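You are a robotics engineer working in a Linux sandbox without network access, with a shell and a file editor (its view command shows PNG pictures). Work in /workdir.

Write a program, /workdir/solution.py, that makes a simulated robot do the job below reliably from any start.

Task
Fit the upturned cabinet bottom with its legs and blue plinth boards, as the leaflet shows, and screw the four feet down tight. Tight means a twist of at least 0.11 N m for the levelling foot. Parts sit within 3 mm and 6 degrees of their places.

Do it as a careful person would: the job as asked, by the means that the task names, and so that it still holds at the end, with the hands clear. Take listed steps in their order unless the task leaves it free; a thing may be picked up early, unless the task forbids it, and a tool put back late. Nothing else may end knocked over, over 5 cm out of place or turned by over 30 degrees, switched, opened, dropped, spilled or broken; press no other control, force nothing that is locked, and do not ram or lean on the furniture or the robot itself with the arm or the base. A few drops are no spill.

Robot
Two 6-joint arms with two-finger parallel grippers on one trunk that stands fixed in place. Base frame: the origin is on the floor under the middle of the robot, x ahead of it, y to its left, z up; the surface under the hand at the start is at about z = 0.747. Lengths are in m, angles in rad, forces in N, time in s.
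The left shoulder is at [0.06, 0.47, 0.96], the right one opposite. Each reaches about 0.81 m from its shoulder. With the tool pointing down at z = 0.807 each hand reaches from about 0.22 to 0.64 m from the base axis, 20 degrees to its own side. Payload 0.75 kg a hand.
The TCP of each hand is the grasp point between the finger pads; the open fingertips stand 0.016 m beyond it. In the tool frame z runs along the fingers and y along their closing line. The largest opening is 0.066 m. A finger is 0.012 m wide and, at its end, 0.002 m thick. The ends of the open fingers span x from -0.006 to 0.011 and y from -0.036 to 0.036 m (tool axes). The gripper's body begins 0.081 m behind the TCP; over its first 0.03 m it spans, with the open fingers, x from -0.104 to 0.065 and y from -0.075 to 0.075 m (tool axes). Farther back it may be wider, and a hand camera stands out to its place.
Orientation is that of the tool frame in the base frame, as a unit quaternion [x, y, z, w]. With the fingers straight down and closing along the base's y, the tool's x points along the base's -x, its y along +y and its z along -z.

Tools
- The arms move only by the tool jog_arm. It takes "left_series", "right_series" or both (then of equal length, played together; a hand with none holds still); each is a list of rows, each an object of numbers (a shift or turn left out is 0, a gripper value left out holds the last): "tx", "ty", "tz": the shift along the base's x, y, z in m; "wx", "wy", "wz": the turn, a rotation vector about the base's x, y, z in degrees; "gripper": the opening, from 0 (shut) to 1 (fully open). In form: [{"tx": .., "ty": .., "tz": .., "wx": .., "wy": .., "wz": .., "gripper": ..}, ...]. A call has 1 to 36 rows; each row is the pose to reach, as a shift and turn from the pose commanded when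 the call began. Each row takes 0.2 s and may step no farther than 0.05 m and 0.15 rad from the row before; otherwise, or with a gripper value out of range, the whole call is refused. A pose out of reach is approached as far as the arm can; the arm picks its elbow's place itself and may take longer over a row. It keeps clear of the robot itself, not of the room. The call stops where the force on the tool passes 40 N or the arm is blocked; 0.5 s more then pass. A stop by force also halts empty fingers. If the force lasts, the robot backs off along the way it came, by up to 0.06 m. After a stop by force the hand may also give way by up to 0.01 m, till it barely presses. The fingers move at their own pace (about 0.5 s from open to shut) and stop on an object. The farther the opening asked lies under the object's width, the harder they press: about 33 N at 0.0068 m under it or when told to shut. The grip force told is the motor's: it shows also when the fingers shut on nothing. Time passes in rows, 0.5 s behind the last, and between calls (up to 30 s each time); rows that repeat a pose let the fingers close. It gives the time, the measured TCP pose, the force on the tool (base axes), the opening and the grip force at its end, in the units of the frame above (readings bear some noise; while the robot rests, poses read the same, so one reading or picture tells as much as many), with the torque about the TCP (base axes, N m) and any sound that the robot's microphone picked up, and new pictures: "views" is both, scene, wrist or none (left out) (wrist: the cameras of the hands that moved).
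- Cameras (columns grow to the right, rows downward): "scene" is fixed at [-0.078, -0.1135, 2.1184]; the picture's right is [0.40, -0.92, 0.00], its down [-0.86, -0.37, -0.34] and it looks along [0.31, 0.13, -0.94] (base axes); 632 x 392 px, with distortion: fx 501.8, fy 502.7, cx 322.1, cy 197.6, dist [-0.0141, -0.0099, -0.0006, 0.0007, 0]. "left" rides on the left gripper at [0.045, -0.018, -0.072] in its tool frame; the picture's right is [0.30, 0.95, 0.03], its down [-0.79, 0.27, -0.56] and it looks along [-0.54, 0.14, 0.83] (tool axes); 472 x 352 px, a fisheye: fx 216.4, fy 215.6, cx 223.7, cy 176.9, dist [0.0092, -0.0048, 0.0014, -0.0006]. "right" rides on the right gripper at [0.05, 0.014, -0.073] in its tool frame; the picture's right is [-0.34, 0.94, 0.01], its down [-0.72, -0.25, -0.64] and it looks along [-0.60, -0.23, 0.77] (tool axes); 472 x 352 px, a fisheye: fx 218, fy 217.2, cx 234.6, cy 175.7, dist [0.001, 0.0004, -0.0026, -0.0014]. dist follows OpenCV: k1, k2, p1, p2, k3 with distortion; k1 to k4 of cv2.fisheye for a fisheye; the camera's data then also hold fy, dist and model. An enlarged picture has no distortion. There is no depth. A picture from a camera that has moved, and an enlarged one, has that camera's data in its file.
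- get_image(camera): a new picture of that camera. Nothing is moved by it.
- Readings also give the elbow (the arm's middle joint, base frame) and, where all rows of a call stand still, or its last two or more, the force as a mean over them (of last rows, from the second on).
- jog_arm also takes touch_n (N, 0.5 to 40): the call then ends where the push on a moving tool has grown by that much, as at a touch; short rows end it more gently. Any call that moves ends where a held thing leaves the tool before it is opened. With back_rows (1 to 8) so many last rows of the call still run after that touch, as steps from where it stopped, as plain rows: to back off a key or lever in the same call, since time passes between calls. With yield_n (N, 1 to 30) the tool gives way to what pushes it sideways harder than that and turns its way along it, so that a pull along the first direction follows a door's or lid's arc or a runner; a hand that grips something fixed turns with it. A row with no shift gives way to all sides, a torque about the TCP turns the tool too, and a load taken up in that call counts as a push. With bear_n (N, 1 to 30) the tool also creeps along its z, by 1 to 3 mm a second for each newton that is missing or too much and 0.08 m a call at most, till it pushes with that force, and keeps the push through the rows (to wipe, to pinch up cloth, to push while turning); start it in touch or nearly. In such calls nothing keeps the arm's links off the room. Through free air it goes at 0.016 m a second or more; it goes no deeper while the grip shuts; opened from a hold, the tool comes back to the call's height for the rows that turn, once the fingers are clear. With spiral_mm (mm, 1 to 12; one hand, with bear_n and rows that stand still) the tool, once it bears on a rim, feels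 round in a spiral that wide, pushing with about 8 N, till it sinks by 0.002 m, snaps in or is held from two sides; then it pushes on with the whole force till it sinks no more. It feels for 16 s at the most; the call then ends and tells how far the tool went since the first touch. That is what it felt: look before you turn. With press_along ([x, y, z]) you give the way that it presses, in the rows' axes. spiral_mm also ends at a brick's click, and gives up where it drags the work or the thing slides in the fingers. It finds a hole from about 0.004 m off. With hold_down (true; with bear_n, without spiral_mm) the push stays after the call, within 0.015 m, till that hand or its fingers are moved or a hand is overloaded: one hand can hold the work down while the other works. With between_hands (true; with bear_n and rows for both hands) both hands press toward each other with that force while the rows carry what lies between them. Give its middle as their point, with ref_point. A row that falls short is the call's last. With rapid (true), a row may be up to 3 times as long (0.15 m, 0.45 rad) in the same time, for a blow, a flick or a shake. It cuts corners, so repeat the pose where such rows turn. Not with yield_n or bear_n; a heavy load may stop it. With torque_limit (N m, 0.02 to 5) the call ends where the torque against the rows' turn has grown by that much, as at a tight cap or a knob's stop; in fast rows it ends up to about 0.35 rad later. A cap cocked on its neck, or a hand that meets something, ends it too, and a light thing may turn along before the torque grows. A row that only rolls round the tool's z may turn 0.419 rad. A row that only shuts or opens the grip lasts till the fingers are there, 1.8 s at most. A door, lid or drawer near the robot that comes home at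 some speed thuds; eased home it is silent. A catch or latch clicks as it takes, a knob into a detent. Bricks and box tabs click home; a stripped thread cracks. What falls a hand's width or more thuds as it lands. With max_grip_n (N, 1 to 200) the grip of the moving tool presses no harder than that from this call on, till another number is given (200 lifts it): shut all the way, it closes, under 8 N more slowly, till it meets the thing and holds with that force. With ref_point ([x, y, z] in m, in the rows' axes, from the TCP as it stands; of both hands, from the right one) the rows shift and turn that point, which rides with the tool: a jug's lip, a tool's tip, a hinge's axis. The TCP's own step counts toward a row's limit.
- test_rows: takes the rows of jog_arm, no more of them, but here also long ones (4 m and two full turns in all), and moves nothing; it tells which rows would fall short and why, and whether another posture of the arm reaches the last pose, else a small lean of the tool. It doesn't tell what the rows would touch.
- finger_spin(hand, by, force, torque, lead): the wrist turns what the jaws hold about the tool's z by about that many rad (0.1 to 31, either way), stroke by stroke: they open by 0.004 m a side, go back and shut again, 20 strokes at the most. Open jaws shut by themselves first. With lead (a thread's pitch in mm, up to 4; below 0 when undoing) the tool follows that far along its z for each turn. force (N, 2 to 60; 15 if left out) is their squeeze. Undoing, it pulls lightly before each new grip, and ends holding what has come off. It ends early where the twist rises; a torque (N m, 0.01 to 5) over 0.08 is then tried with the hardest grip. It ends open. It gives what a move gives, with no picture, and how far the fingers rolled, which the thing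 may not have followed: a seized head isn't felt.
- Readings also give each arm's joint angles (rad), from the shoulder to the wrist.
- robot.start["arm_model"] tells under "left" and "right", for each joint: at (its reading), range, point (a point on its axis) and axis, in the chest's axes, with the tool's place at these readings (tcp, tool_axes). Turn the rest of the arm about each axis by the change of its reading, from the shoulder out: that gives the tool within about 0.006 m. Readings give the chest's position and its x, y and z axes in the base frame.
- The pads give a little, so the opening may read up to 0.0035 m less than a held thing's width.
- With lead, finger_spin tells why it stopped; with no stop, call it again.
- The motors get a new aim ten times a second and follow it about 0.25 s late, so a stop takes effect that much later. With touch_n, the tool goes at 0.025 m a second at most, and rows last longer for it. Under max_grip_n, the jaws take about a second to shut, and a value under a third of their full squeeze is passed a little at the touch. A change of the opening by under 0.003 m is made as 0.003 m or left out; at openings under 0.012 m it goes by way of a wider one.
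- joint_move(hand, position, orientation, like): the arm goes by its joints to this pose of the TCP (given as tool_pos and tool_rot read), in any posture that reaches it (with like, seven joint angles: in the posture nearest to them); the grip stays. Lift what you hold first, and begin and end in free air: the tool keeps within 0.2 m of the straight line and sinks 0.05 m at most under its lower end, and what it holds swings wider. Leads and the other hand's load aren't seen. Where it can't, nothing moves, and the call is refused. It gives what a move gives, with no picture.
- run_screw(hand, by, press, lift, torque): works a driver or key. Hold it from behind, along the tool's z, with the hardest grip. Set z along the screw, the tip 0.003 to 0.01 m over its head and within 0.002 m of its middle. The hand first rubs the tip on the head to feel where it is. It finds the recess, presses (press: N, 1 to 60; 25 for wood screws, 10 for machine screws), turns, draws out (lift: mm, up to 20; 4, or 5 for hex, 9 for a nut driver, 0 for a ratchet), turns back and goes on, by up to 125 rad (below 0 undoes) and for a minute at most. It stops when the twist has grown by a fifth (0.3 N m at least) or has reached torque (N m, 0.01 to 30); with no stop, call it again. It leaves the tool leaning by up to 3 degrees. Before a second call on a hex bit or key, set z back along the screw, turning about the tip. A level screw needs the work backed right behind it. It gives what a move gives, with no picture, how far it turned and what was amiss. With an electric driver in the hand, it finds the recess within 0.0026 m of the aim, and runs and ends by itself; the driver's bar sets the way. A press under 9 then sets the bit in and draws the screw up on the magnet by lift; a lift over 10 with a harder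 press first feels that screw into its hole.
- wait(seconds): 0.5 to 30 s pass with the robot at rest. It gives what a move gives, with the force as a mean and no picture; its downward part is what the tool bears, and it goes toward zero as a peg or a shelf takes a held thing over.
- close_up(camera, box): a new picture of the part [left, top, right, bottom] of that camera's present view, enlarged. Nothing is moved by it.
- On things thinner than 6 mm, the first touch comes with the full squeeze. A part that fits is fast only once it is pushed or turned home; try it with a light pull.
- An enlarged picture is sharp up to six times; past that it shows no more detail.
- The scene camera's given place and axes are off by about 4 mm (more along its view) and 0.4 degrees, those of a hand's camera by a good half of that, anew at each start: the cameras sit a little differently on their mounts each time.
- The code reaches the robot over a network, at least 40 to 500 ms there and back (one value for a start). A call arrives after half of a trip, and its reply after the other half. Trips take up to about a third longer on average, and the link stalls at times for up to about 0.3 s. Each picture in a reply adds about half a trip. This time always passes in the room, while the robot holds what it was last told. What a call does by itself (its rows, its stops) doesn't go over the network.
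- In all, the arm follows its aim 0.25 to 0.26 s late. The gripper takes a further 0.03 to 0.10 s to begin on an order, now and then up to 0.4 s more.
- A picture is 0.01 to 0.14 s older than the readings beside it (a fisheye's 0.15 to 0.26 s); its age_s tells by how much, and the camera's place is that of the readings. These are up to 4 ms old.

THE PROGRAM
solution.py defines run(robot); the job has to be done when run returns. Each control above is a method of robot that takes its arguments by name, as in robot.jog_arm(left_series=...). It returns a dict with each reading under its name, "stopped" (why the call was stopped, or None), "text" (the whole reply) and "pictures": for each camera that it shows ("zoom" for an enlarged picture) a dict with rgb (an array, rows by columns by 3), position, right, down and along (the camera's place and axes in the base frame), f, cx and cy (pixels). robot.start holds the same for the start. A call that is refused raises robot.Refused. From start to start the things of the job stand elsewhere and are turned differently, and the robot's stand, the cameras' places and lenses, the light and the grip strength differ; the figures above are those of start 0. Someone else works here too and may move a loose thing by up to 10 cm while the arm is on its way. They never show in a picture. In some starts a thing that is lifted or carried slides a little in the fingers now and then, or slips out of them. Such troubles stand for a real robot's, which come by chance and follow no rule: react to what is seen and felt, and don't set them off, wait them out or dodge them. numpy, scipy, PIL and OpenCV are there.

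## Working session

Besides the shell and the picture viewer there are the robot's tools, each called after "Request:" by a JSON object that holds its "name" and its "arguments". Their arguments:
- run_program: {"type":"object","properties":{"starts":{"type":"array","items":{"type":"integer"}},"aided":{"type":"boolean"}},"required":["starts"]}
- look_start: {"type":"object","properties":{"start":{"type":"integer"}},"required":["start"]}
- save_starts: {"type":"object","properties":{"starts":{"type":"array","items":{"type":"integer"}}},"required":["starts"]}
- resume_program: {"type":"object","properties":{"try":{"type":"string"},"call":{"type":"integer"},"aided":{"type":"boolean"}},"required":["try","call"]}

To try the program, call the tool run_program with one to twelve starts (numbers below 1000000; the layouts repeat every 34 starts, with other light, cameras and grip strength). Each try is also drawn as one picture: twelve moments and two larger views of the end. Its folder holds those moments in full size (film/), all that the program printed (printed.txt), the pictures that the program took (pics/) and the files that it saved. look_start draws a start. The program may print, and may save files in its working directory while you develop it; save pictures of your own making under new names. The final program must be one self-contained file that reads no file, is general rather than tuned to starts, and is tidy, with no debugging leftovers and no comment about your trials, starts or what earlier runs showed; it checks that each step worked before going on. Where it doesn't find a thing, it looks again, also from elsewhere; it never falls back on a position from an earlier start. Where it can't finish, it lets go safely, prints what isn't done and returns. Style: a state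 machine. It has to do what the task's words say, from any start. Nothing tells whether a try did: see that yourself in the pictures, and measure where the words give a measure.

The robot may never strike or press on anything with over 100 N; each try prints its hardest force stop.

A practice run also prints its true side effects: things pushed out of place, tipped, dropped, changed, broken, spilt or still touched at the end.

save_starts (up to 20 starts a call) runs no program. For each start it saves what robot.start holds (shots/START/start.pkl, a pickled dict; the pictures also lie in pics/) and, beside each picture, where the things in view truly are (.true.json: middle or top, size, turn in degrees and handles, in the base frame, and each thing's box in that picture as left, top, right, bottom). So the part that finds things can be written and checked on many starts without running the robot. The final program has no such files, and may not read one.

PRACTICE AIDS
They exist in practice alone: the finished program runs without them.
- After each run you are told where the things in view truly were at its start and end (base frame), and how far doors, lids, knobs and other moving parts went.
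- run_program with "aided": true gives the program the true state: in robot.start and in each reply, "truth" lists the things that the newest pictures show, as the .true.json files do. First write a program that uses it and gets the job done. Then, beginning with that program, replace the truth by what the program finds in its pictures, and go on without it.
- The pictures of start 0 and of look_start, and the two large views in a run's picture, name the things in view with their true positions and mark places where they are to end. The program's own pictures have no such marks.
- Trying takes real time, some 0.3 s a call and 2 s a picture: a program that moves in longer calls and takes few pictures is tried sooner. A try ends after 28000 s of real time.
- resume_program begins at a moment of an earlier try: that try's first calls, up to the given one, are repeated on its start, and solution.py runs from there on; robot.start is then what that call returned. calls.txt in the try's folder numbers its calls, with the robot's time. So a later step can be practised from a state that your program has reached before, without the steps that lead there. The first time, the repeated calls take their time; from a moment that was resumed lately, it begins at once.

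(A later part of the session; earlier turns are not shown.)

View /workdir/tmp/m.png

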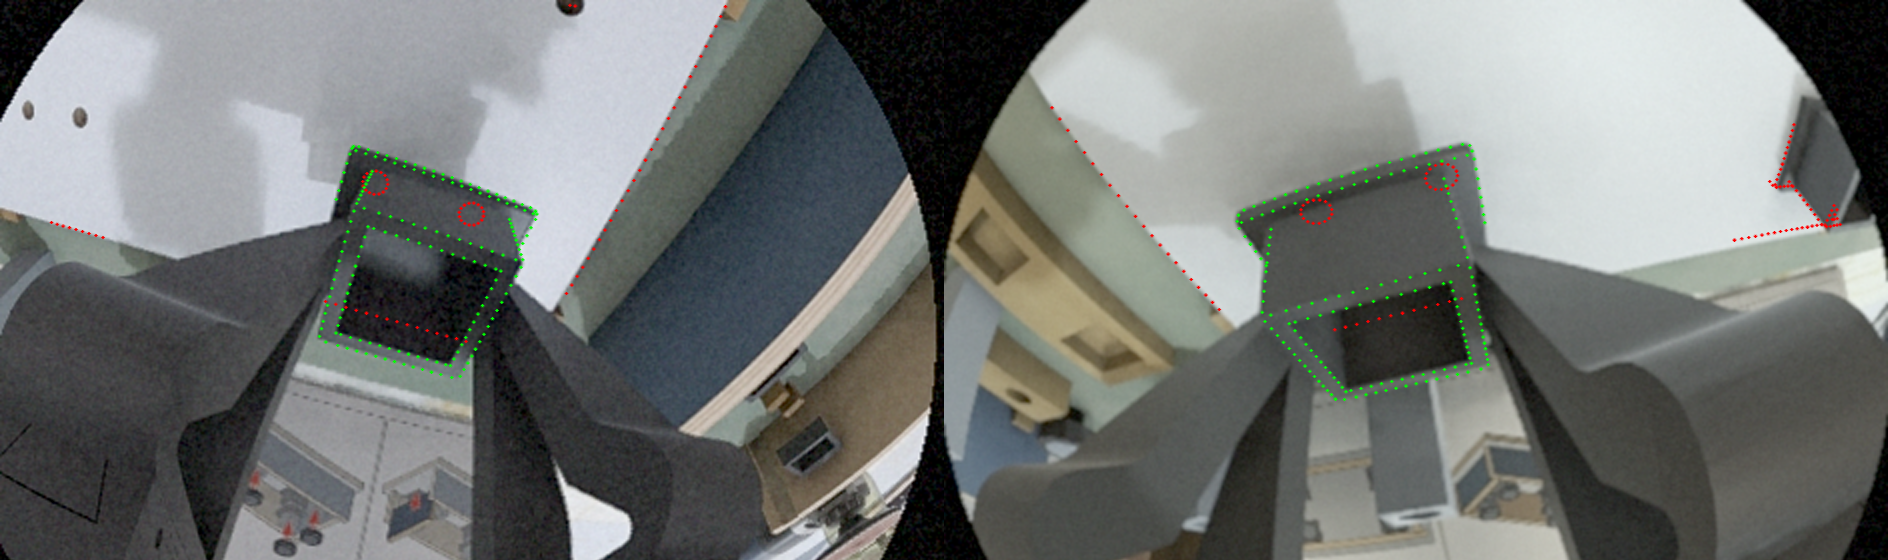

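```bash
cd /workdir && wc -l src/* && cat src/doc.txt && cat src/i_job.py
```

```text
   174 src/a_geom.py
   199 src/b_shapes.py
   280 src/c_vision.py
   152 src/d_kin.py
    10 src/doc.txt
   261 src/e_arm.py
   201 src/f_plan.py
   282 src/g_find.py
   171 src/h_kit.py
   779 src/i_job.py
  2509 total
"""Fits the upturned cabinet bottom with its sockets, legs, plinth boards and feet, in the leaflet's order.

The parts are found by fitting edge models to the hand cameras' pictures, and each arm's errors are
tracked by where its camera sees the work. Job is the state machine:

    gauge > seek_panel > survey > choose > approach > grasp > carry > enter > seat or screw > release > verify

and back to choose, until review has measured the finished work. A part that lies badly goes by way of
set_down, one that sticks by way of back_out, and one that is missing is sought in inspect and hunt.
"""


# ---------------------------------------------------------------- the job

# Arm, point looked at (mm on the panel), distance, and turn of the view against the panel.
STATIONS = (('left', 60, 110, 0.28, -45), ('left', 240, 80, 0.38, 10), ('left', 340, 30, 0.36, -85),
            ('right', -20, 60, 0.32, 0), ('right', -220, 60, 0.36, 0), ('right', -320, -10, 0.34, 80))
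# Where a missing part is sought in turn (mm on the panel); None stands for the whole kit.
LOOKOUTS = (None, (-120, -130), (120, -130), None, (-340, -110), (400, -60), (-340, 90), (400, 110))
# Arm, point looked at (mm on the panel) and turn of the view, for measuring the finished work.
CHECKPOINTS = (('right', -115, 0, 0), ('left', 0, 70, -90), ('left', 115, 0, -180))
SAFE_HEIGHT = 0.115
HOVER = 0.04
GOOD_FIT = 0.55
TOLERANCE = 3 * MM
THREAD_PITCH = 3 * MM
TWIST = 0.17
TIME_LIMIT = 6000
REVIEWS = 14

# How far a fitted part may be expected off its place: millimetres along its axes, and radians about them.
PLAY = dict(socket=(0.3, 0.3, 0.2, 0.01, 0.01, 0.01), leg=(1.2, 1.2, 0.2, 0.03, 0.03, 0.03),
            long=(1.5, 1.5, 0.1, 0.006, 0.001, 0.012), short=(1.5, 2.5, 0.1, 0.006, 0.002, 0.06),
            foot=(2.5, 2.5, 0.3, 0.03, 0.03, 0.2))

# The pushes in newtons with which a part is tried in its place, and then sent home.
PUSHES = dict(socket=(8, 22, 30), leg=(8, 22, 30), long=(5, 9, 15, 24), short=(3.5, 4.5, 8, 14), foot=(4,))

# How far in millimetres from the sighted bore a foot's stem feels for it, try by try.
FEELING = (0, 0, 0.8, 1.5, 1.5, 1.5, 2.2, 2.2, 2.2, 2.8, 2.8, 2.8, 3.5, 3.5, 3.5, 4.5, 4.5, 4.5, 7)


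class Job:
    """The state machine: each state is a method that returns the next one."""

    def __init__(self, robot):
        self.arms = {side: Arm(robot, side) for side in ('left', 'right')}
        self.arms['left'].other, self.arms['right'].other = self.arms['right'], self.arms['left']
        self.kit = Kit()
        self.arm = self.arms['left']
        self.level = 0.9
        self.sightings = []
        self.surveys = self.hunts = self.reviews = self.faults = 0
        self.slot = self.part = self.move = self.spot = None
        self.rng = np.random.default_rng(1)

    # ---- moving

    def use(self, arm):
        """Makes this arm the working one, and parks the other over its own side."""
        other = self.arm = arm.other
        park = pose(rot(0.5 * np.sign(other.chain.shoulder[1]) * Z) @ DOWN,
                    other.chain.shoulder * [1, 1.2, 1] + [0.2, 0, 0.16])
        if norm(gap(other.T, park)[:3]) > 0.05:
            self.travel(park)
        self.arm = arm

    def travel(self, T, width=None):
        """Goes to a pose over all that stands on the table; tells whether it got there."""
        arm, riders = self.arm, hand_points(FULL_OPEN)[0]
        if arm.held is not None:
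            riders = np.r_[riders, apply(inv(arm.T) @ arm.carried, self.shape.corners)]
        return not arm.swing(T, riders, self.level, width)['stopped']

    def withdraw(self, distance=HOVER):
        return not self.arm.line(shift(-distance * way_in(self.arm.T)) @ self.arm.T, 0.008)['stopped']

    def hover(self, goal, height, tries=3):
        """Holds the carried part over a goal."""
        self.arm.poise(self.arm.tool_for(shift(height * Z) @ goal), point=self.tip, within=1.1 * MM, tries=tries)

    def press(self, goal, force, step, stop=-4 * MM):
        """Pushes the carried part down to so far over a goal; tells how high it ends."""
        self.arm.push(self.arm.tool_for(shift(stop * Z) @ goal), self.tip, force, step)
        return self.offset(goal)[2]

    def aim_beside(self, opening, distance, count):
        """An aim so far from an opening, in another direction for each count, that allows for the arm's drift."""
        return shift(distance * rot(2.4 * count * Z) @ X - self.move.drift) @ opening

    def try_at(self, aim, force, stop):
        """Presses the carried part on its opening and notes where it lands; tells how high it ends."""
        height = self.press(aim, force, 3.5 * MM, stop)
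        self.part.T = shift(height * Z + self.move.drift) @ aim
        if len(self.leads) == 1:
            self.move.drift = 0.6 * self.move.drift + 0.4 * self.offset(aim)[:3] * [1, 1, 0]
        return height

    def ease_in(self, goal, end, room):
        """Dips one end of a short board into its groove, eases that long board outward, and lets the other end down."""
        arm, dips = self.arm, {e: turn(e * 4.5 * DEG * Y) for e in (end, -end)}
        end = max(dips, key=lambda e: min(self.slack_over(goal @ dips[e]), 0))
        dip, outward = dips[end], shift(end * room * X)
        self.hover(goal @ inv(outward) @ dip, self.depth + 9 * MM, tries=4)
        self.press(goal @ inv(outward) @ dip, PUSHES['short'][0], 3.5 * MM, self.depth)
        for _ in range(2):
            arm.line(arm.tool_for(shift(self.depth * Z) @ goal @ outward @ dip), 0.002)
        arm.line(arm.tool_for(shift((self.depth - 4.5 * MM) * Z) @ goal @ outward), 0.0015, free=False)

    def slack_over(self, goal):
        return self.arm.slack(self.arm.tool_for(shift((self.depth + 9 * MM) * Z) @ goal))

    def within_reach(self, goal):
        """Whether the hand has the reach and the room to take the part to a goal, as it now holds it."""
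        arm = self.arm
        room = self.kit.terrain(self.part).clearance(apply(arm.tool_for(goal), hand_points(arm.width)[0])).min()
        return room > -MM and self.slack_over(goal) > -4 * MM

    def offset(self, goal):
        return gap(goal, self.arm.carried, at(goal, self.leads.mean(0)))

    def lead_offsets(self):
        return apply(self.arm.carried, self.leads) - apply(self.move.goal, self.leads)

    @property
    def leads(self):
        return self.slot.leads * self.kit.k * MM

    @property
    def depth(self):
        return self.slot.depth * self.kit.k * MM

    @property
    def tip(self):
        """The carried part's leading point in the tool's frame."""
        return at(inv(self.arm.T) @ self.arm.carried, self.leads.mean(0))

    @property
    def shape(self):
        return self.kit.shapes[self.part.kind]

    @property
    def grasps(self):
        return self.kit.grasps(self.part.kind)

    @property
    def holding(self):
        return -5 * MM < self.arm.width - self.grasps.width < (15 if self.move.skew else 2.5) * MM

    # ---- seeing

    def sight_panel(self, view, fit):
        """Keeps a view of the panel for the calibration, if the fit is a good one."""
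        if fit.score < 0.7 or fit.count < 120:
            return False
        T = fit.T if fit.T[1, 0] > 0 else fit.T @ turn(np.pi * Z)
        self.sightings.append((view, inv(T) @ view.T, self.kit.k, fit.noise()))
        self.calibrate(T if len(self.sightings) == 1 else self.kit.P)
        return True

    def calibrate(self, guess):
        """Finds the panel's pose and the kit's scale that suit all sightings best, and both arms' errors."""
        def surprises(x):
            P, found, last = pose(rot(x[3] * Z), x[:3]), [[(x[4] - 0.96) / 0.04]], {}
            for arm in self.arms.values():
                arm.calibration.reset()
            for view, camera, k, noise in self.sightings:
                calibration, q = view.arm.calibration, view.arm.chain.angles(view.reading)
                calibration.moved(q - last.get(view.arm, q))
                last[view.arm] = q
                measured = P @ pose(camera[:3, :3], camera[:3, 3] * x[4] / k)
                found.append(calibration.update(view.reading, measured, noise, P[:3, 3]))
                view.T = calibration.camera(view.reading)
            return np.concatenate(found)
        x = np.r_[guess[:3, 3], heading(guess[:3, 0]), self.kit.k]
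        for _ in range(2):
            now = surprises(x)
            slope = np.array([surprises(x + step) - now for step in 1e-4 * np.eye(5)]).T / 1e-4
            x = x - np.linalg.lstsq(slope, now, rcond=None)[0]
        surprises(x)
        self.kit.settle(pose(rot(x[3] * Z), x[:3]), x[4])
        self.level = x[2] + SAFE_HEIGHT

    def fix(self, views, others):
        """Corrects the working arm's calibration by where its camera sees the work."""
        arm, P, work = self.arm, self.kit.P, self.kit.work()
        pivot = at(P, work.middle)
        doubt = 2 * arm.calibration.doubt(arm.reading, pivot) + covariance(0.5 * MM, 0.002)
        fit = search(work, P, views, doubt + slide(1.5 * MM), others, tries=4000, keep=3)
        if fit.score < 0.58:
            fit = better(fit, search(work, P, views, 5 * doubt + slide(3 * MM), others, tries=10000, keep=3))
        if fit.score < 0.5 and fit.count > 150:
            wide = search(work, P, views, doubt + slide(15 * MM), others, tries=30000)
            fit = wide if wide.score > max(fit.score + 0.12, 0.55) else fit
        if fit.score < 0.45 or fit.count < (40 if fit.score > 0.65 else 80):
            return False
        for each in self.arms.values():
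            each.calibration.loosen(2 * max(norm(gap(P, fit.T, pivot)[:2]) - 2 * MM, 0) * (fit.score > 0.53))
        arm.calibration.update(arm.reading, P @ inv(fit.T) @ arm.camera, fit.noise(), pivot)
        for view in views:
            view.T = arm.camera
        return True

    def fit_part(self, T, views, spread, others=Solids(), tries=6000):
        """The fit of the present part round a pose. A foot is round, so its turn is kept as it was."""
        if self.part.kind != 'foot':
            return search(self.shape, T, views, spread, others, tries)
        fit = search(self.shape, T, views, spread + covariance(0, [0, 0, 0.2], T[:3, :3]), others, tries)
        fit.T = fit.T @ turn((T[:3, 2] @ gap(fit.T, T)[3:]) * Z)
        return fit

    def locate(self, views, spread):
        """The fit of the present part where it lies.

        A socket looks much the same after a quarter turn, and only the bore tells a leg's ends apart."""
        kit, part = self.kit, self.part
        others = kit.solids(part).near(part.T[:3, 3], 0.15)
        fit = self.fit_part(part.T, views, spread, others)
        if fit.score < 0.65:
            fit = better(fit, self.fit_part(part.T, views, spread + covariance(2 * MM, 0.13), others, 20000))
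        if part.kind == 'socket':
            fit = better(fit, self.fit_part(fit.T @ turn(np.pi / 2 * Z), views, spread, others))
        if part.kind == 'short' and (abs(kit.misfit(self.slot, fit.T)[:3]) < [7 * MM, 7 * MM, 2 * MM]).all():
            fit.T = slide_to_ends(self.shape, fit.T, views)
        if part.kind == 'leg':
            fit.T = max(fit.T, fit.T @ self.shape.flip, key=lambda T: bore_shows(kit, T, views, others))
        return fit

    def check_hand(self):
        """Sees how the part sits in the hand, and the hand over the work; gives the wide and the close view."""
        arm = self.arm
        whole = arm.look()
        close = arm.zoom(np.r_[apply(self.move.goal, self.shape.corners), apply(arm.carried, self.shape.corners)], 40)
        views, pad = [close, whole][:len(self.leads)], at(arm.T, PAD)
        spread = covariance([3.5 * MM, 0.8 * MM, 4 * MM], [0.016, 0.13, 0.016], arm.T[:3, :3],
                            at(arm.carried, self.shape.middle) - pad)
        fit = self.fit_part(arm.carried, views, spread)
        for swing in (0, -18, 18, -36, 36):
            if fit.score < GOOD_FIT + 0.07 * (swing == 0 or len(views) > 1):
                swung = nudge(arm.carried, np.r_[0, 0, 0, swing * DEG * arm.T[:3, 1]], pad)
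                wider = spread + (2 if swing else 7) * covariance([4 * MM, MM, 5 * MM], 0.02, arm.T[:3, :3])
                fit = better(fit, self.fit_part(swung, views, wider, tries=20000))
        if fit.score > 0.45:
            arm.held = inv(arm.camera) @ fit.T
        self.fix([whole, close], self.shape.solids.moved(arm.carried) + self.kit.loose_solids(self.part))
        return [whole, close]

    def sight_opening(self, views):
        """The goal, moved as far as the parts that it goes into sit off their places, and how far these close in."""
        kit, goal = self.kit, self.move.goal
        points = apply(shift(self.depth * Z) @ goal, self.leads)
        shifts = np.zeros_like(points)
        for i, mate in enumerate(map(kit.mate, points)):
            if mate:
                home, shape = kit.homes(mate)[0], kit.shapes[mate.kind]
                others = kit.work(mate).solids.moved(kit.P) + self.shape.solids.moved(self.arm.carried)
                if mate.kind == 'long':
                    play = covariance([MM, 1.2 * MM, 0.3 * MM], [0.012, 0.004, 0.012], kit.P[:3, :3])
                    fit = search(shape, home, views, play, others)
                else:
                    sway = 2.5 if self.slot.kind == 'foot' else 1.0
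                    play = covariance([0.7 * MM * sway, 0.7 * MM * sway, 0.2 * MM], [0.005 * sway ** 2] * 2 + [0.01])
                    fit = refine(shape, home, views[1:], play, others, (4 * sway, 3 * sway, 2 * sway, 2, 1.5))
                shifts[i] = (at(fit.T @ inv(home), points[i]) - points[i]) * [1, 1, 0] * (fit.score > 0.5)
        arms = points - points.mean(0)
        yaw = np.cross(arms, shifts).sum(0) / ((arms ** 2).sum() + 1e-9)
        return nudge(goal, np.r_[shifts.mean(0), yaw], points.mean(0)), -(shifts * unit(arms)).sum()

    def peek(self):
        """Sights the opening from aside, since a foot in the hand hides its leg."""
        self.hover(shift(-0.03 * unit(self.arm.T[:3, 0] * [1, 1, 0])) @ self.move.goal, self.depth + 0.018, tries=1)
        return self.sight_opening(self.check_hand())[0]

    def look_into(self, leg):
        """A view of one end of a leg that lies."""
        arm, axis = self.arm, unit(leg.T[:3, 2] * [1, 1, 0])
        ends = (-1, 1) if abs(leg.T[2, 2]) < 0.2 else (np.sign(leg.T[2, 2]),)
        poses = np.array([arm.vantage(self.kit.middle(leg) + end * 0.15 * axis + 0.04 * ahead, 0.19, heading(ahead))
                          for end in ends for ahead in (np.cross(Z, axis), np.cross(axis, Z))])
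        costs = pose_costs(arm, poses, self.kit.terrain(), FULL_OPEN, 0)
        if np.isfinite(costs.min()):
            self.travel(poses[costs.argmin()], FULL_OPEN)
< truncated lines 295-494 >
...      parts = [part for part in kit.loose if part.kind == slot.kind and kit.slot_of(part) in (slot, None)]
        for group in (list(filter(kit.slot_of, parts)), list(filter(kit.on_panel, parts)), parts):
            for effort, enough in enumerate((5, 14, np.inf)):
                moves = [self.plan(part, effort) for part in group]
                if any(move.cost < enough for move in moves):
                    self.move, self.part = min(zip(moves, group), key=lambda pair: pair[0].cost)
                    return self.approach
            if slot.reopened and any(map(kit.slot_of, group)):
                slot.done, slot.unhooked = True, False
                kit.loose.remove(group[0])
                return self.choose
        for self.part in parts:
            if not self.part.inspected and not kit.slot_of(self.part):
                return self.lose(kit.middle(self.part))
        return self.hunt

    def hunt(self):
        """No part for the open slot is known or can be taken: looks somewhere else."""
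        kit, lookout = self.kit, LOOKOUTS[self.hunts % len(LOOKOUTS)]
        self.hunts += 1
        if self.hunts > 4 * len(LOOKOUTS):
            return self.finish
        if lookout is None:
            return self.survey
        kit.loose = [part for part in kit.loose if part.kind != self.slot.kind or kit.slot_of(part)]
        self.spot = kit.point(*lookout)
        return self.inspect

    def approach(self):
        """Brings the open hand over the part, and looks until the part stays where the hand expects it."""
        self.use(self.move.arm)
        arm, part, planned = self.arm, self.part, self.part.T
        if part.kind == 'leg' and abs(part.T[2, 2]) < 0.7:
            if self.locate([self.look_into(part)], covariance(6 * MM, 0.1)).T[:3, 2] @ part.T[:3, 2] < 0:
                part.T = part.T @ self.shape.flip
                return self.choose
        way = way_in(part.T @ self.move.grasp)
        self.travel(shift(-1.3 * HOVER * way) @ part.T @ self.move.grasp, self.move.opening)
        tilt = 0.04 if part.T[2, 2] > 0.999 else 0.12
        if self.kit.slot_of(part):
            self.fix([arm.look()], self.kit.loose_solids())
        for attempt in range(5):
            fit = self.locate([arm.zoom(apply(part.T, self.shape.corners), 45)], covariance(6 * MM, [tilt, tilt, 0.08]))
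            if fit.score < GOOD_FIT:
                break
            step, change = gap(part.T, fit.T, self.kit.middle(part)), gap(planned, fit.T, self.kit.middle(part))
            part.T, part.evidence = fit.T, max(part.evidence, 4)
            if norm(change[:3]) > 0.015 or norm(change[3:]) > 0.2 or arm.slack(part.T @ self.move.grasp) < -3 * MM:
                return self.choose
            if attempt and norm(step[:3]) < 2.5 * MM:
                return self.grasp
            arm.poise(shift(-0.8 * HOVER * way) @ part.T @ self.move.grasp, way)
        self.let_down()
        return self.verify if self.kit.slot_of(part) else self.lose(self.kit.middle(part))

    def grasp(self):
        arm, part, T = self.arm, self.part, self.part.T @ self.move.grasp
        if arm.descend(T, way_in(T)):
            arm.grip(0)
            if self.holding:
                meant = inv(self.move.grasp)
                across_pads = gap(meant, inv(arm.T) @ part.T, np.zeros(3)) * [1, 0, 1, 0, 1, 0]
                arm.held = inv(arm.calibration.bracket()) @ nudge(meant, across_pads, np.zeros(3))
                if not self.kit.slot_of(part):
                    return self.carry
                return self.centre if self.move.final else self.lift_out
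            arm.grip(self.move.opening)
        self.withdraw()
        self.let_down()
        return self.choose

    def lift_out(self):
        """Draws the part out of its slot in stages, each of them aimed anew."""
        start = self.arm.T
        for rise in np.linspace(0, self.depth + 8 * MM, 6)[1:]:
            self.arm.line(shift(rise * Z) @ start, 0.005)
            if not self.holding:
                self.arm.held = None
                self.arm.grip(self.move.opening)
                self.withdraw()
                return self.choose
        return self.carry

    def carry(self):
        arm, move = self.arm, self.move
        above = shift((0.02 + move.final * self.depth) * Z) @ move.goal
        arrived = self.withdraw() and self.travel(arm.tool_for(above))
        if not arrived and self.holding:
            self.travel(arm.tool_for(above))
        if not self.holding:
            return self.lose(arm.T[:3, 3])
        self.check_hand()
        return self.enter if move.final else self.set_down

    def stow(self):
        """Picks a free place for the part in the hand."""
        arm, terrain = self.arm, self.kit.terrain(self.part)
        stops, tolls = self.stops(self.part, terrain, True)
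        costs = pose_costs(arm, arm.tool_for(stops), terrain, self.move.opening) + tolls + 6 * (stops[:, 2, 2] < 0.99)
        costs += self.rng.uniform(0, 0.5, len(costs))
        self.move.goal, self.move.final = stops[costs.argmin()], False
        return self.carry

    def set_down(self):
        """Lowers the part until it stands; where it meets something too soon, another place is tried."""
        self.slot.moves += 1
        self.hover(self.move.goal, 6 * MM + 9 * MM * (self.part.kind in NESTS), tries=2)
        for force in (2.5, 5):
            height = self.press(self.move.goal, force, 3.5 * MM, -8 * MM)
            if not self.holding:
                return self.lose(self.arm.T[:3, 3])
            if height < 6 * MM or self.slot.moves > 60:
                return self.release
        self.kit.bumps.append(self.move.goal[:3, 3])
        return self.stow

    def enter(self):
        """Lines the part up with its opening, and feels and sees whether it goes in."""
        arm, slot, goal, mouth = self.arm, self.slot, self.move.goal, self.depth
        attempt = slot.tries % 9
        slot.tries += 1
        if attempt == 8 or norm(gap(arm.carried @ self.move.grasp, arm.T)[3:]) > 18 * DEG or not self.within_reach(goal):
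            return self.stow
        if slot.kind == 'foot':
            return self.start_thread
        self.hover(goal, mouth + 8 * MM, tries=1)
        opening, pinch = self.sight_opening(self.check_hand())
        aim = self.aim_beside(opening, (attempt + 1) // 3 * 0.8 * MM, slot.tries)
        if slot.kind == 'short':
            self.ease_in(aim, (-1) ** slot.tries, max(pinch / 2 + 0.8 * MM, 0))
        else:
            self.hover(aim, mouth + 4.5 * MM, tries=4)
        for depth in (7, 14)[:len(self.leads)]:
            height = self.try_at(aim, PUSHES[slot.kind][0] * (1 + attempt / 8), mouth - depth * MM)
            if not self.holding:
                return self.slipped
            if len(self.leads) > 1:
                self.check_hand()
                height = self.lead_offsets()[:, 2].max()
            if height > mouth - 2.5 * MM:
                return self.back_out
            if height < mouth - 6 * MM:
                break
        return self.seat

    def start_thread(self):
        """Feels for the leg's bore with the foot's stem.

        A foot that has caught its thread takes the leg along, so it is lifted only a little between tries."""
        opening = self.peek()
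        self.hover(opening, self.depth + 8 * MM, tries=1)
        self.check_hand()
        rim = self.feel_rim(opening)
        for count, distance in enumerate(FEELING if abs(rim - self.depth) < 3.5 * MM else ()):
            aim = self.aim_beside(opening, distance * MM, count)
            if not count or self.offset(opening)[2] > rim - 1.2 * MM:
                self.hover(aim, rim + (3.5 if count else 4.5) * MM, tries=3)
            height = self.try_at(aim, PUSHES['foot'][0], rim - 7 * MM)
            if not self.holding:
                return self.slipped
            if height < rim - 1.8 * MM:
                self.slot.turned = 0.0
                return self.centre
            self.arm.relax()
        return self.back_out

    def centre(self):
        """Brings a part that stands in its slot upright, and to the slot's middle."""
        arm, goal = self.arm, self.move.goal
        height = self.offset(goal)[2]
        self.part.T = shift(height * Z) @ goal
        touch_up = self.slot.reopened and (self.slot.twists > 1 if self.slot.kind == 'foot' else height < 3 * MM)
        for _ in range(3):
            if norm(self.lead_offsets()[:, :2]).max() > (0.7 if touch_up else 2) * MM:
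                arm.line(arm.tool_for(self.part.T), 0.002)
        if not touch_up:
            return self.screw if self.slot.kind == 'foot' else self.seat
        self.press(goal, 3, 3 * MM)
        return self.release

    def seat(self):
        """Pushes the part home, and harder only while it is seen to go straight. If it sticks, it is taken afresh."""
        goal = self.move.goal
        aim = shift(gap(self.part.T, goal)[2] * Z) @ self.part.T
        for force in PUSHES[self.slot.kind][1:]:
            height = self.press(aim, force, 5 * MM)
            if not self.holding:
                return self.slipped
            if height > 2 * MM:
                self.check_hand()
            if self.offset(goal)[2] < 2 * MM:
                return self.release
            if norm(self.lead_offsets()[:, :2]).max() > 2.2 * MM:
                break
        self.slot.jams += 1
        inside = self.lead_offsets()[:, 2].max() < max(self.depth - 10 * MM, 4 * MM)
        return self.release if inside and self.slot.jams % 3 else self.back_out

    def back_out(self):
        """Lifts the part clear of its opening, in stages so that no sideways push drags the work along."""
        arm = self.arm
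        arm.relax()
        for _ in range(6):
            rise = self.depth + 8 * MM - self.lead_offsets()[:, 2].min()
            if rise > 4 * MM:
                arm.line(shift(min(rise, 0.02) * Z) @ arm.T, 0.005)
        return self.enter if self.holding else self.slipped

    def slipped(self):
        """The part has left the hand at its slot."""
        self.part.T, self.arm.held = shift(self.depth / 3 * Z) @ self.move.goal, None
        self.arm.grip(self.grasps.width + 9 * MM)
        self.withdraw()
        return self.verify

    def screw(self):
        """Turns the foot as far as the arm can, or until it takes the full twist; the nearer that is, the slower."""
        arm, slot, first, T = self.arm, self.slot, self.arm.carried, self.part.T
        start = arm.tool_for(pose(rot(heading(first[:3, 0]) * Z), T[:3, 3]))

        def helix(angles):
            return shift(np.outer(angles / (2 * np.pi), -THREAD_PITCH * Z)) @ sweep(start, T[:3, 3], angles)
        count = max(6, 3 + stroke_lengths(arm, helix(FULL_TURN), self.kit.terrain(self.part), self.grasps.width + 9 * MM)[3])
        angles = [a for i, a in enumerate(FULL_TURN[1:count]) if i % 2 or slot.turned + a > 800 * DEG]
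        if slot.twists:
            angles = np.union1d(angles, np.arange(1, 16) * DEG)
        stopped = arm.wind(helix(np.array(angles)), self.tip, PUSHES['foot'][0], torque_limit=TWIST)['stopped']
        turned = wrap(heading(first[:3, 0]) - heading(arm.carried[:3, 0]) - 170 * DEG) + 170 * DEG
        slot.turned += turned
        slot.twists = ('torque' in str(stopped)) * (1 + slot.twists * (turned < 35 * DEG))
        return self.release

    def release(self):
        arm = self.arm
        arm.relax()
        self.part.T, arm.held = arm.carried, None
        arm.grip(max(arm.width, self.grasps.width) + 9 * MM)
        self.withdraw()
        if self.move.skew:
            return self.lose(self.kit.middle(self.part))
        return self.verify if self.move.final and (self.part.kind != 'foot' or self.slot.twists > 1) else self.choose

    def verify(self):
        """Sees whether the part stands in its slot and how far in, if need be from other sides."""
        arm, kit, part, slot = self.arm, self.kit, self.part, self.slot
        outward = heading(kit.middle(part) - arm.chain.shoulder)
        for yaw in (0, -0.8, 0.8):
            if yaw:
                self.travel(arm.vantage(kit.middle(part), 0.2, outward + yaw), FULL_OPEN)
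            views = [arm.look(), arm.zoom(apply(part.T, self.shape.corners), 60)]
            self.fix(views, kit.loose_solids())
            fit = self.locate(views, covariance([2 * MM, 2 * MM, 6 * MM], 0.03))
            if fit.score > 0.48:
                break
        else:
            return self.lose(kit.middle(part))
        part.T, misfit = fit.T, kit.misfit(slot, fit.T)
        fast = slot.twists > 1 if part.kind == 'foot' else abs(misfit[5]) < 4 * DEG
        if fast and norm(misfit[:2]) < 2.5 * MM and abs(misfit[2]) < 2.2 * MM and norm(misfit[3:5]) < 4 * DEG:
            slot.done = True
            kit.loose.remove(part)
        return self.choose

    def review(self):
        """Measures the work, and reopens the slots of unhooked boards, or else of the feet, or else of the boards."""
        kit, fits = self.kit, self.measure()
        self.reviews += 1
        unhooked = [slot for slot, fit in fits.items() if slot.kind == 'short' and fit.score > 0.4
                    and kit.off_grooves(fits, slot) > (2.0 + 0.3 * slot.reopened) * MM]
        for slot in fits:
            slot.unhooked = slot in unhooked and self.reviews < REVIEWS - 4
        off = [slot for slot in fits if slot.unhooked and self.wants_work(slot, fits)]
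        for kind in ('foot', 'long', 'short') * (self.reviews < REVIEWS):
            off = off or [slot for slot in fits if slot.kind == kind and self.wants_work(slot, fits)]
        for slot in kit.slots:
            slot.unhooked = slot.unhooked and bool(off) and self.reviews < REVIEWS - 2
            if slot in off:
                kit.reopen(slot, fits[slot])
        if kit.open_slots():
            return self.choose
        for slot, fit in fits.items():
            slot.done = self.fault(slot, fit) < TOLERANCE and slot not in unhooked
        return self.finish

    def recover(self):
        """After a call that failed: puts away what the hand holds, and looks afresh."""
        if self.arm.held is not None:
            self.part.T = self.arm.carried
            return self.release if self.kit.slot_of(self.part) else self.stow
        return self.survey if self.sightings and self.faults < 5 else self.finish

    def finish(self):
        self.use(self.arm.other)
        self.use(self.arm.other)


def run(robot):
    job = Job(robot)
    state = job.gauge
    while state and job.faults < 10:
        try:
            state = state()
        except (robot.Refused, ValueError, IndexError, cv2.error) as fault:
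            print(f'The step "{state.__name__}" failed: {fault}')
            job.faults += 1
            state = job.recover
    undone = [slot.name for slot in job.kit.slots if not slot.done]
    print('Not done: ' + ', '.join(undone) if undone else 'All parts are fitted and the feet are tight.')
```

```bash
cd /workdir && sed -n 280,490p src/i_job.py
```

```text
        self.arm.relax()
        return height

    def scan(self, views, spot=None, radius=0.0):
        """Adds the missing parts that these views show."""
        kit = self.kit
        scout = Scout(kit, views, spot, radius)
        fitted = [kit.shapes[s.kind].solids.moved(kit.homes(s)[0]) for s in kit.slots if s.done]
        scout.explain(sum(fitted, kit.loose_solids()))
        kit.loose += scout.find(kit.missing())

    def measure(self):
        """The fits of all fitted parts against the panel, from views over three of its sides."""
        kit, stations = self.kit, []
        for side, x, y, yaw in CHECKPOINTS:
            self.use(self.arms[side])
            arm = self.arm
            self.travel(arm.vantage(kit.point(x, y, 40), 0.25, heading(kit.P[:3, 0]) + yaw * DEG), FULL_OPEN)
            stations.append([arm.look()] + [
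                arm.zoom(np.array([kit.point(135 * i, 88 * j), kit.point(50 * i, 10 * j, 85)]), 25)
                for i in (-1, 1) for j in (-1, 1) if i * x + j * y > 0])
            self.fix(stations[-1], kit.loose_solids())
        slots = [slot for slot in kit.slots if slot.done]
        kinds, homes = [slot.kind for slot in slots], [kit.homes(slot)[0] for slot in slots]
        plays = [covariance(np.array(PLAY[kind][:3]) * MM, PLAY[kind][3:], T[:3, :3]) for kind, T in zip(kinds, homes)]
        fits = fit_together([kit.shapes[kind] for kind in ['panel'] + kinds], [kit.P] + homes,
                            [covariance(1e-6, 1e-6)] + plays, stations, covariance(3 * MM, 0.01))[1:]
        for kind, fit in zip(kinds, fits):
            if kind == 'short':
                fit.T = slide_to_ends(kit.shapes[kind], fit.T, sum(stations, []))
        return dict(zip(slots, fits))

    def let_down(self):
        self.kit.letdowns.append((self.part.kind, self.kit.middle(self.part), self.part.T @ self.move.grasp))

    def lose(self, spot):
        """Gives up what was known of the present part, and looks for it round a spot."""
        self.kit.loose.remove(self.part)
        self.arm.held, self.spot = None, spot
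        return self.inspect

    # ---- planning

    def slot_costs(self, costs):
        """A foot's place counts only where the hand can go on to turn it."""
        if self.slot.kind != 'foot':
            return costs
        lengths = run_lengths(np.isfinite(costs))
        return costs + np.where(lengths > 2, 6 / np.maximum(lengths, 1), np.inf)

    def stops(self, part, terrain, lying):
        kit = self.kit
        tilts = (0,) + LYING[part.kind] * (lying and part.kind in ('socket', 'leg', 'foot'))
        places = [resting_places(part.kind, kit.shapes[part.kind], kit.P, kit.k, terrain, tilt) for tilt in tilts]
        stops, tolls = map(np.concatenate, zip(*places))
        if part.kind in ('leg', 'foot'):
            roll = heading(part.T[2]) - np.pi / 2
            stops = stops @ turn((wrap(roll, np.pi / (12 if part.kind == 'foot' else 2)) - roll) * Z)
        tolls = tolls + 8 * self.slot.unhooked * (stops[:, 2, 3] > kit.P[2, 3] - 5 * MM)
        return stops, tolls + sum(8 * (norm(stops[:, :3, 3] - spot) < 0.04) for spot in kit.bumps)

    def first_move(self, part, terrain, poses, onward, goals, margin, skew, squeeze):
        """The cheapest move to one of these poses, of which the first so many are goals."""
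        kit, arms, grasps = self.kit, list(self.arms.values()), self.kit.grasps(part.kind)
        opening, squared = min(grasps.width + margin, FULL_OPEN), nudge(part.T, np.r_[0, 0, 0, skew * Z], kit.middle(part))
        rise = self.slot.rise * MM if self.slot.unhooked else 0.05
        costs = onward + cost_table(arms, grasps, squared[None], terrain, opening, rise=rise, squeeze=squeeze)
        costs += np.tile(kit.shunning(squared @ grasps.poses), 2)
        costs += max(0, 4 - part.evidence) - (part is self.part) + 2 * (opening < grasps.opening)
        if skew:
            costs += 2 + abs(skew) * (3 + 15 * angle_between(poses[:, 2:3, :3], part.T[2, :3]))
        if skew or self.slot.unhooked:
            costs[:goals] = np.inf
        i, arm, j = np.unravel_index(costs.argmin(), (len(poses), len(arms), len(grasps.poses)))
        twist = inv(part.T) @ squared
        return Move(costs.min(), arms[arm], twist @ grasps.poses[j], opening, poses[i] @ inv(twist), i < goals, skew)

    def plan(self, part, effort):
        """The first move of the cheapest way to the slot: at effort 0 straight there, at 1 also by way of
        places where the part stands, at 2 also by those where it lies, and with cramped or skew grasps."""
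        kit, arms = self.kit, list(self.arms.values())
        grasps, terrain, goals = kit.grasps(part.kind), kit.terrain(part), kit.homes(self.slot)
        if kit.started(self.slot, part):
            goals = goals[[norm(gap(goals, part.T)[:, 3:]).argmin()]]
            if part.kind == 'foot':
                return plan_stroke(arms, grasps, part.T, goals[0], terrain)
        poses = goals
        ends = cost_table(arms, grasps, goals, terrain, grasps.width + 9 * MM, rise=self.slot.rise * MM)
        onward = 1.5 * self.slot_costs(ends)
        if effort:
            stops, tolls = self.stops(part, terrain, effort > 1)
            between = cost_table(arms, grasps, stops, terrain, grasps.opening)
            poses, onward = np.r_[goals, stops], np.r_[onward, onward_costs(onward, between, tolls)]
        skewed = [(20, -15), (20, 15), (24, -30), (24, 30), (24, 45)] * (not self.slot.unhooked)
        manners = [(16, 0)] + ([(9, 0)] + skewed) * (effort > 1)
        squeeze = 2.5 * MM * (effort > 1)
        return min((self.first_move(part, terrain, poses, onward, len(goals), margin * MM, skew * DEG, squeeze)
                    for margin, skew in manners), key=lambda move: move.cost)

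    def fault(self, slot, fit):
        """How far a fitted part is off its place: endlessly if it is gone, and not at all if it can't be made out."""
        if fit.score < 0.4:
            return np.inf if fit.score < 0.3 and fit.count > 100 else 0.0
        return norm(self.kit.misfit(slot, fit.T)[:3])

    def wants_work(self, slot, fits):
        """Whether a fitted part is off its place and can be put right; the oftener that was done, the less is asked.

        Where a short board is off, so may be the ends of the long ones that guide it."""
        fit, fault = fits[slot], self.fault(slot, fits[slot])
        if fault in (0, np.inf):
            return fault > 0
        urgent = fault > TOLERANCE or slot.unhooked
        shorts = [s for s in fits if s.kind == 'short' and not s.unhooked and self.fault(s, fits[s]) < 2.2 * MM]
        if slot.kind == 'long' and len(shorts) < 2:
            fault += (0.3 + DIM['groove_x'] * abs(self.kit.misfit(slot, fit.T)[5])) * MM
        if fault < (1.55 + 0.3 * slot.reopened) * MM and not urgent:
            return False
        self.slot, slot.done = slot, False
        cost = self.plan(Part(slot.kind, fit.T, 9, True), 2 * urgent).cost
        slot.done = True
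        return cost < (np.inf if urgent else 14)

    # ---- states

    def gauge(self):
        """Measures how each camera sits on its hand, if need be against other backgrounds."""
        for arm in self.arms.values():
            arm.grip(FULL_OPEN)
            for yaw in (0.6, -0.6, 1.2, 0):
                if arm.gauge():
                    break
                self.use(arm)
                self.travel(arm.vantage(np.array([0.4, arm.chain.shoulder[1] / 3, 0.775]), 0.36, yaw))
        return self.seek_panel

    def seek_panel(self):
        for side, x, y in (('left', 0.45, 0.1), ('left', 0.58, 0.1), ('left', 0.45, 0.3), ('right', 0.45, -0.1)):
            self.use(self.arms[side])
            self.travel(self.arm.vantage(np.array([x, y, 0.775]), 0.38, 0), FULL_OPEN)
            view = self.arm.look()
            if self.sight_panel(view, find_panel(view, self.kit.shapes['panel'], 0.775)):
                return self.survey
        return self.finish

    def survey(self):
        """Looks over the whole kit; the first time it also calibrates, later it looks from other places."""
        kit, first = self.kit, self.surveys == 0
        views = [s[0] for s in self.sightings if first]
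        for side, *station in STATIONS:
            x, y, distance, yaw = station + (not first) * self.rng.normal(size=4) * [50, 60, 0.02, 30]
            self.use(self.arms[side])
            arm = self.arm
            self.travel(arm.vantage(kit.point(x, y), distance, heading(kit.P[:3, 0]) + (yaw - 90) * DEG), FULL_OPEN)
            view = arm.look()
            views.append(view)
            panel, doubt = kit.shapes['panel'], 2 * arm.calibration.doubt(arm.reading, kit.P[:3, 3])
            if not first:
                self.fix([view], kit.loose_solids())
            elif not self.sight_panel(view, search(panel, kit.P, [view], doubt, tries=30000)):
                self.sight_panel(view, find_panel(view, panel, kit.P[2, 3]))
        if first:
            kit.obstacles = find_leaflet(kit, views) + find_grinder(kit, views)
        self.surveys += 1
        kit.loose = list(filter(kit.slot_of, kit.loose))
        self.scan(views)
        return self.choose

    def inspect(self):
        """Looks round one spot from three sides."""
        self.use(min(self.arms.values(), key=lambda arm: norm(arm.chain.shoulder - self.spot) - 0.05 * (arm is self.arm)))
        arm, views = self.arm, []
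        outward = heading(self.spot - arm.chain.shoulder) + self.rng.uniform(-0.3, 0.3)
        for yaw, distance in ((-1.2, 0.24), (0, 0.28), (1.2, 0.24)):
            target = np.r_[self.spot[:2], self.kit.P[2, 3]] - 0.03 * rot((outward + yaw) * Z) @ X
            self.travel(arm.vantage(target, distance, outward + yaw), FULL_OPEN)
            views.append(arm.look())
            self.fix(views[-1:], self.kit.loose_solids())
        self.scan(views, self.spot, 0.16)
        return self.choose

    def choose(self):
        """Plans the next move for the first open slot. Parts that lie on the panel come first.

        All feet are started before one is tightened, since that twist rocks the other legs."""
        kit = self.kit
        slot = self.slot = min(kit.open_slots(), key=lambda s: s.turned > 300 * DEG, default=None)
        if slot is None:
            return self.review
        if self.arm.clock > TIME_LIMIT or slot.moves > 70:
            return self.finish
        slot.moves += 1
        parts = [part for part in kit.loose if part.kind == slot.kind and kit.slot_of(part) in (slot, None)]
        for group in (list(filter(kit.slot_of, parts)), list(filter(kit.on_panel, parts)), parts):
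            for effort, enough in enumerate((5, 14, np.inf)):
                moves = [self.plan(part, effort) for part in group]
                if any(move.cost < enough for move in moves):
                    self.move, self.part = min(zip(moves, group), key=lambda pair: pair[0].cost)
                    return self.approach
            if slot.reopened and any(map(kit.slot_of, group)):
                slot.done, slot.unhooked = True, False
                kit.loose.remove(group[0])
                return self.choose
        for self.part in parts:
            if not self.part.inspected and not kit.slot_of(self.part):
                return self.lose(kit.middle(self.part))
        return self.hunt

    def hunt(self):
        """No part for the open slot is known or can be taken: looks somewhere else."""
        kit, lookout = self.kit, LOOKOUTS[self.hunts % len(LOOKOUTS)]
```

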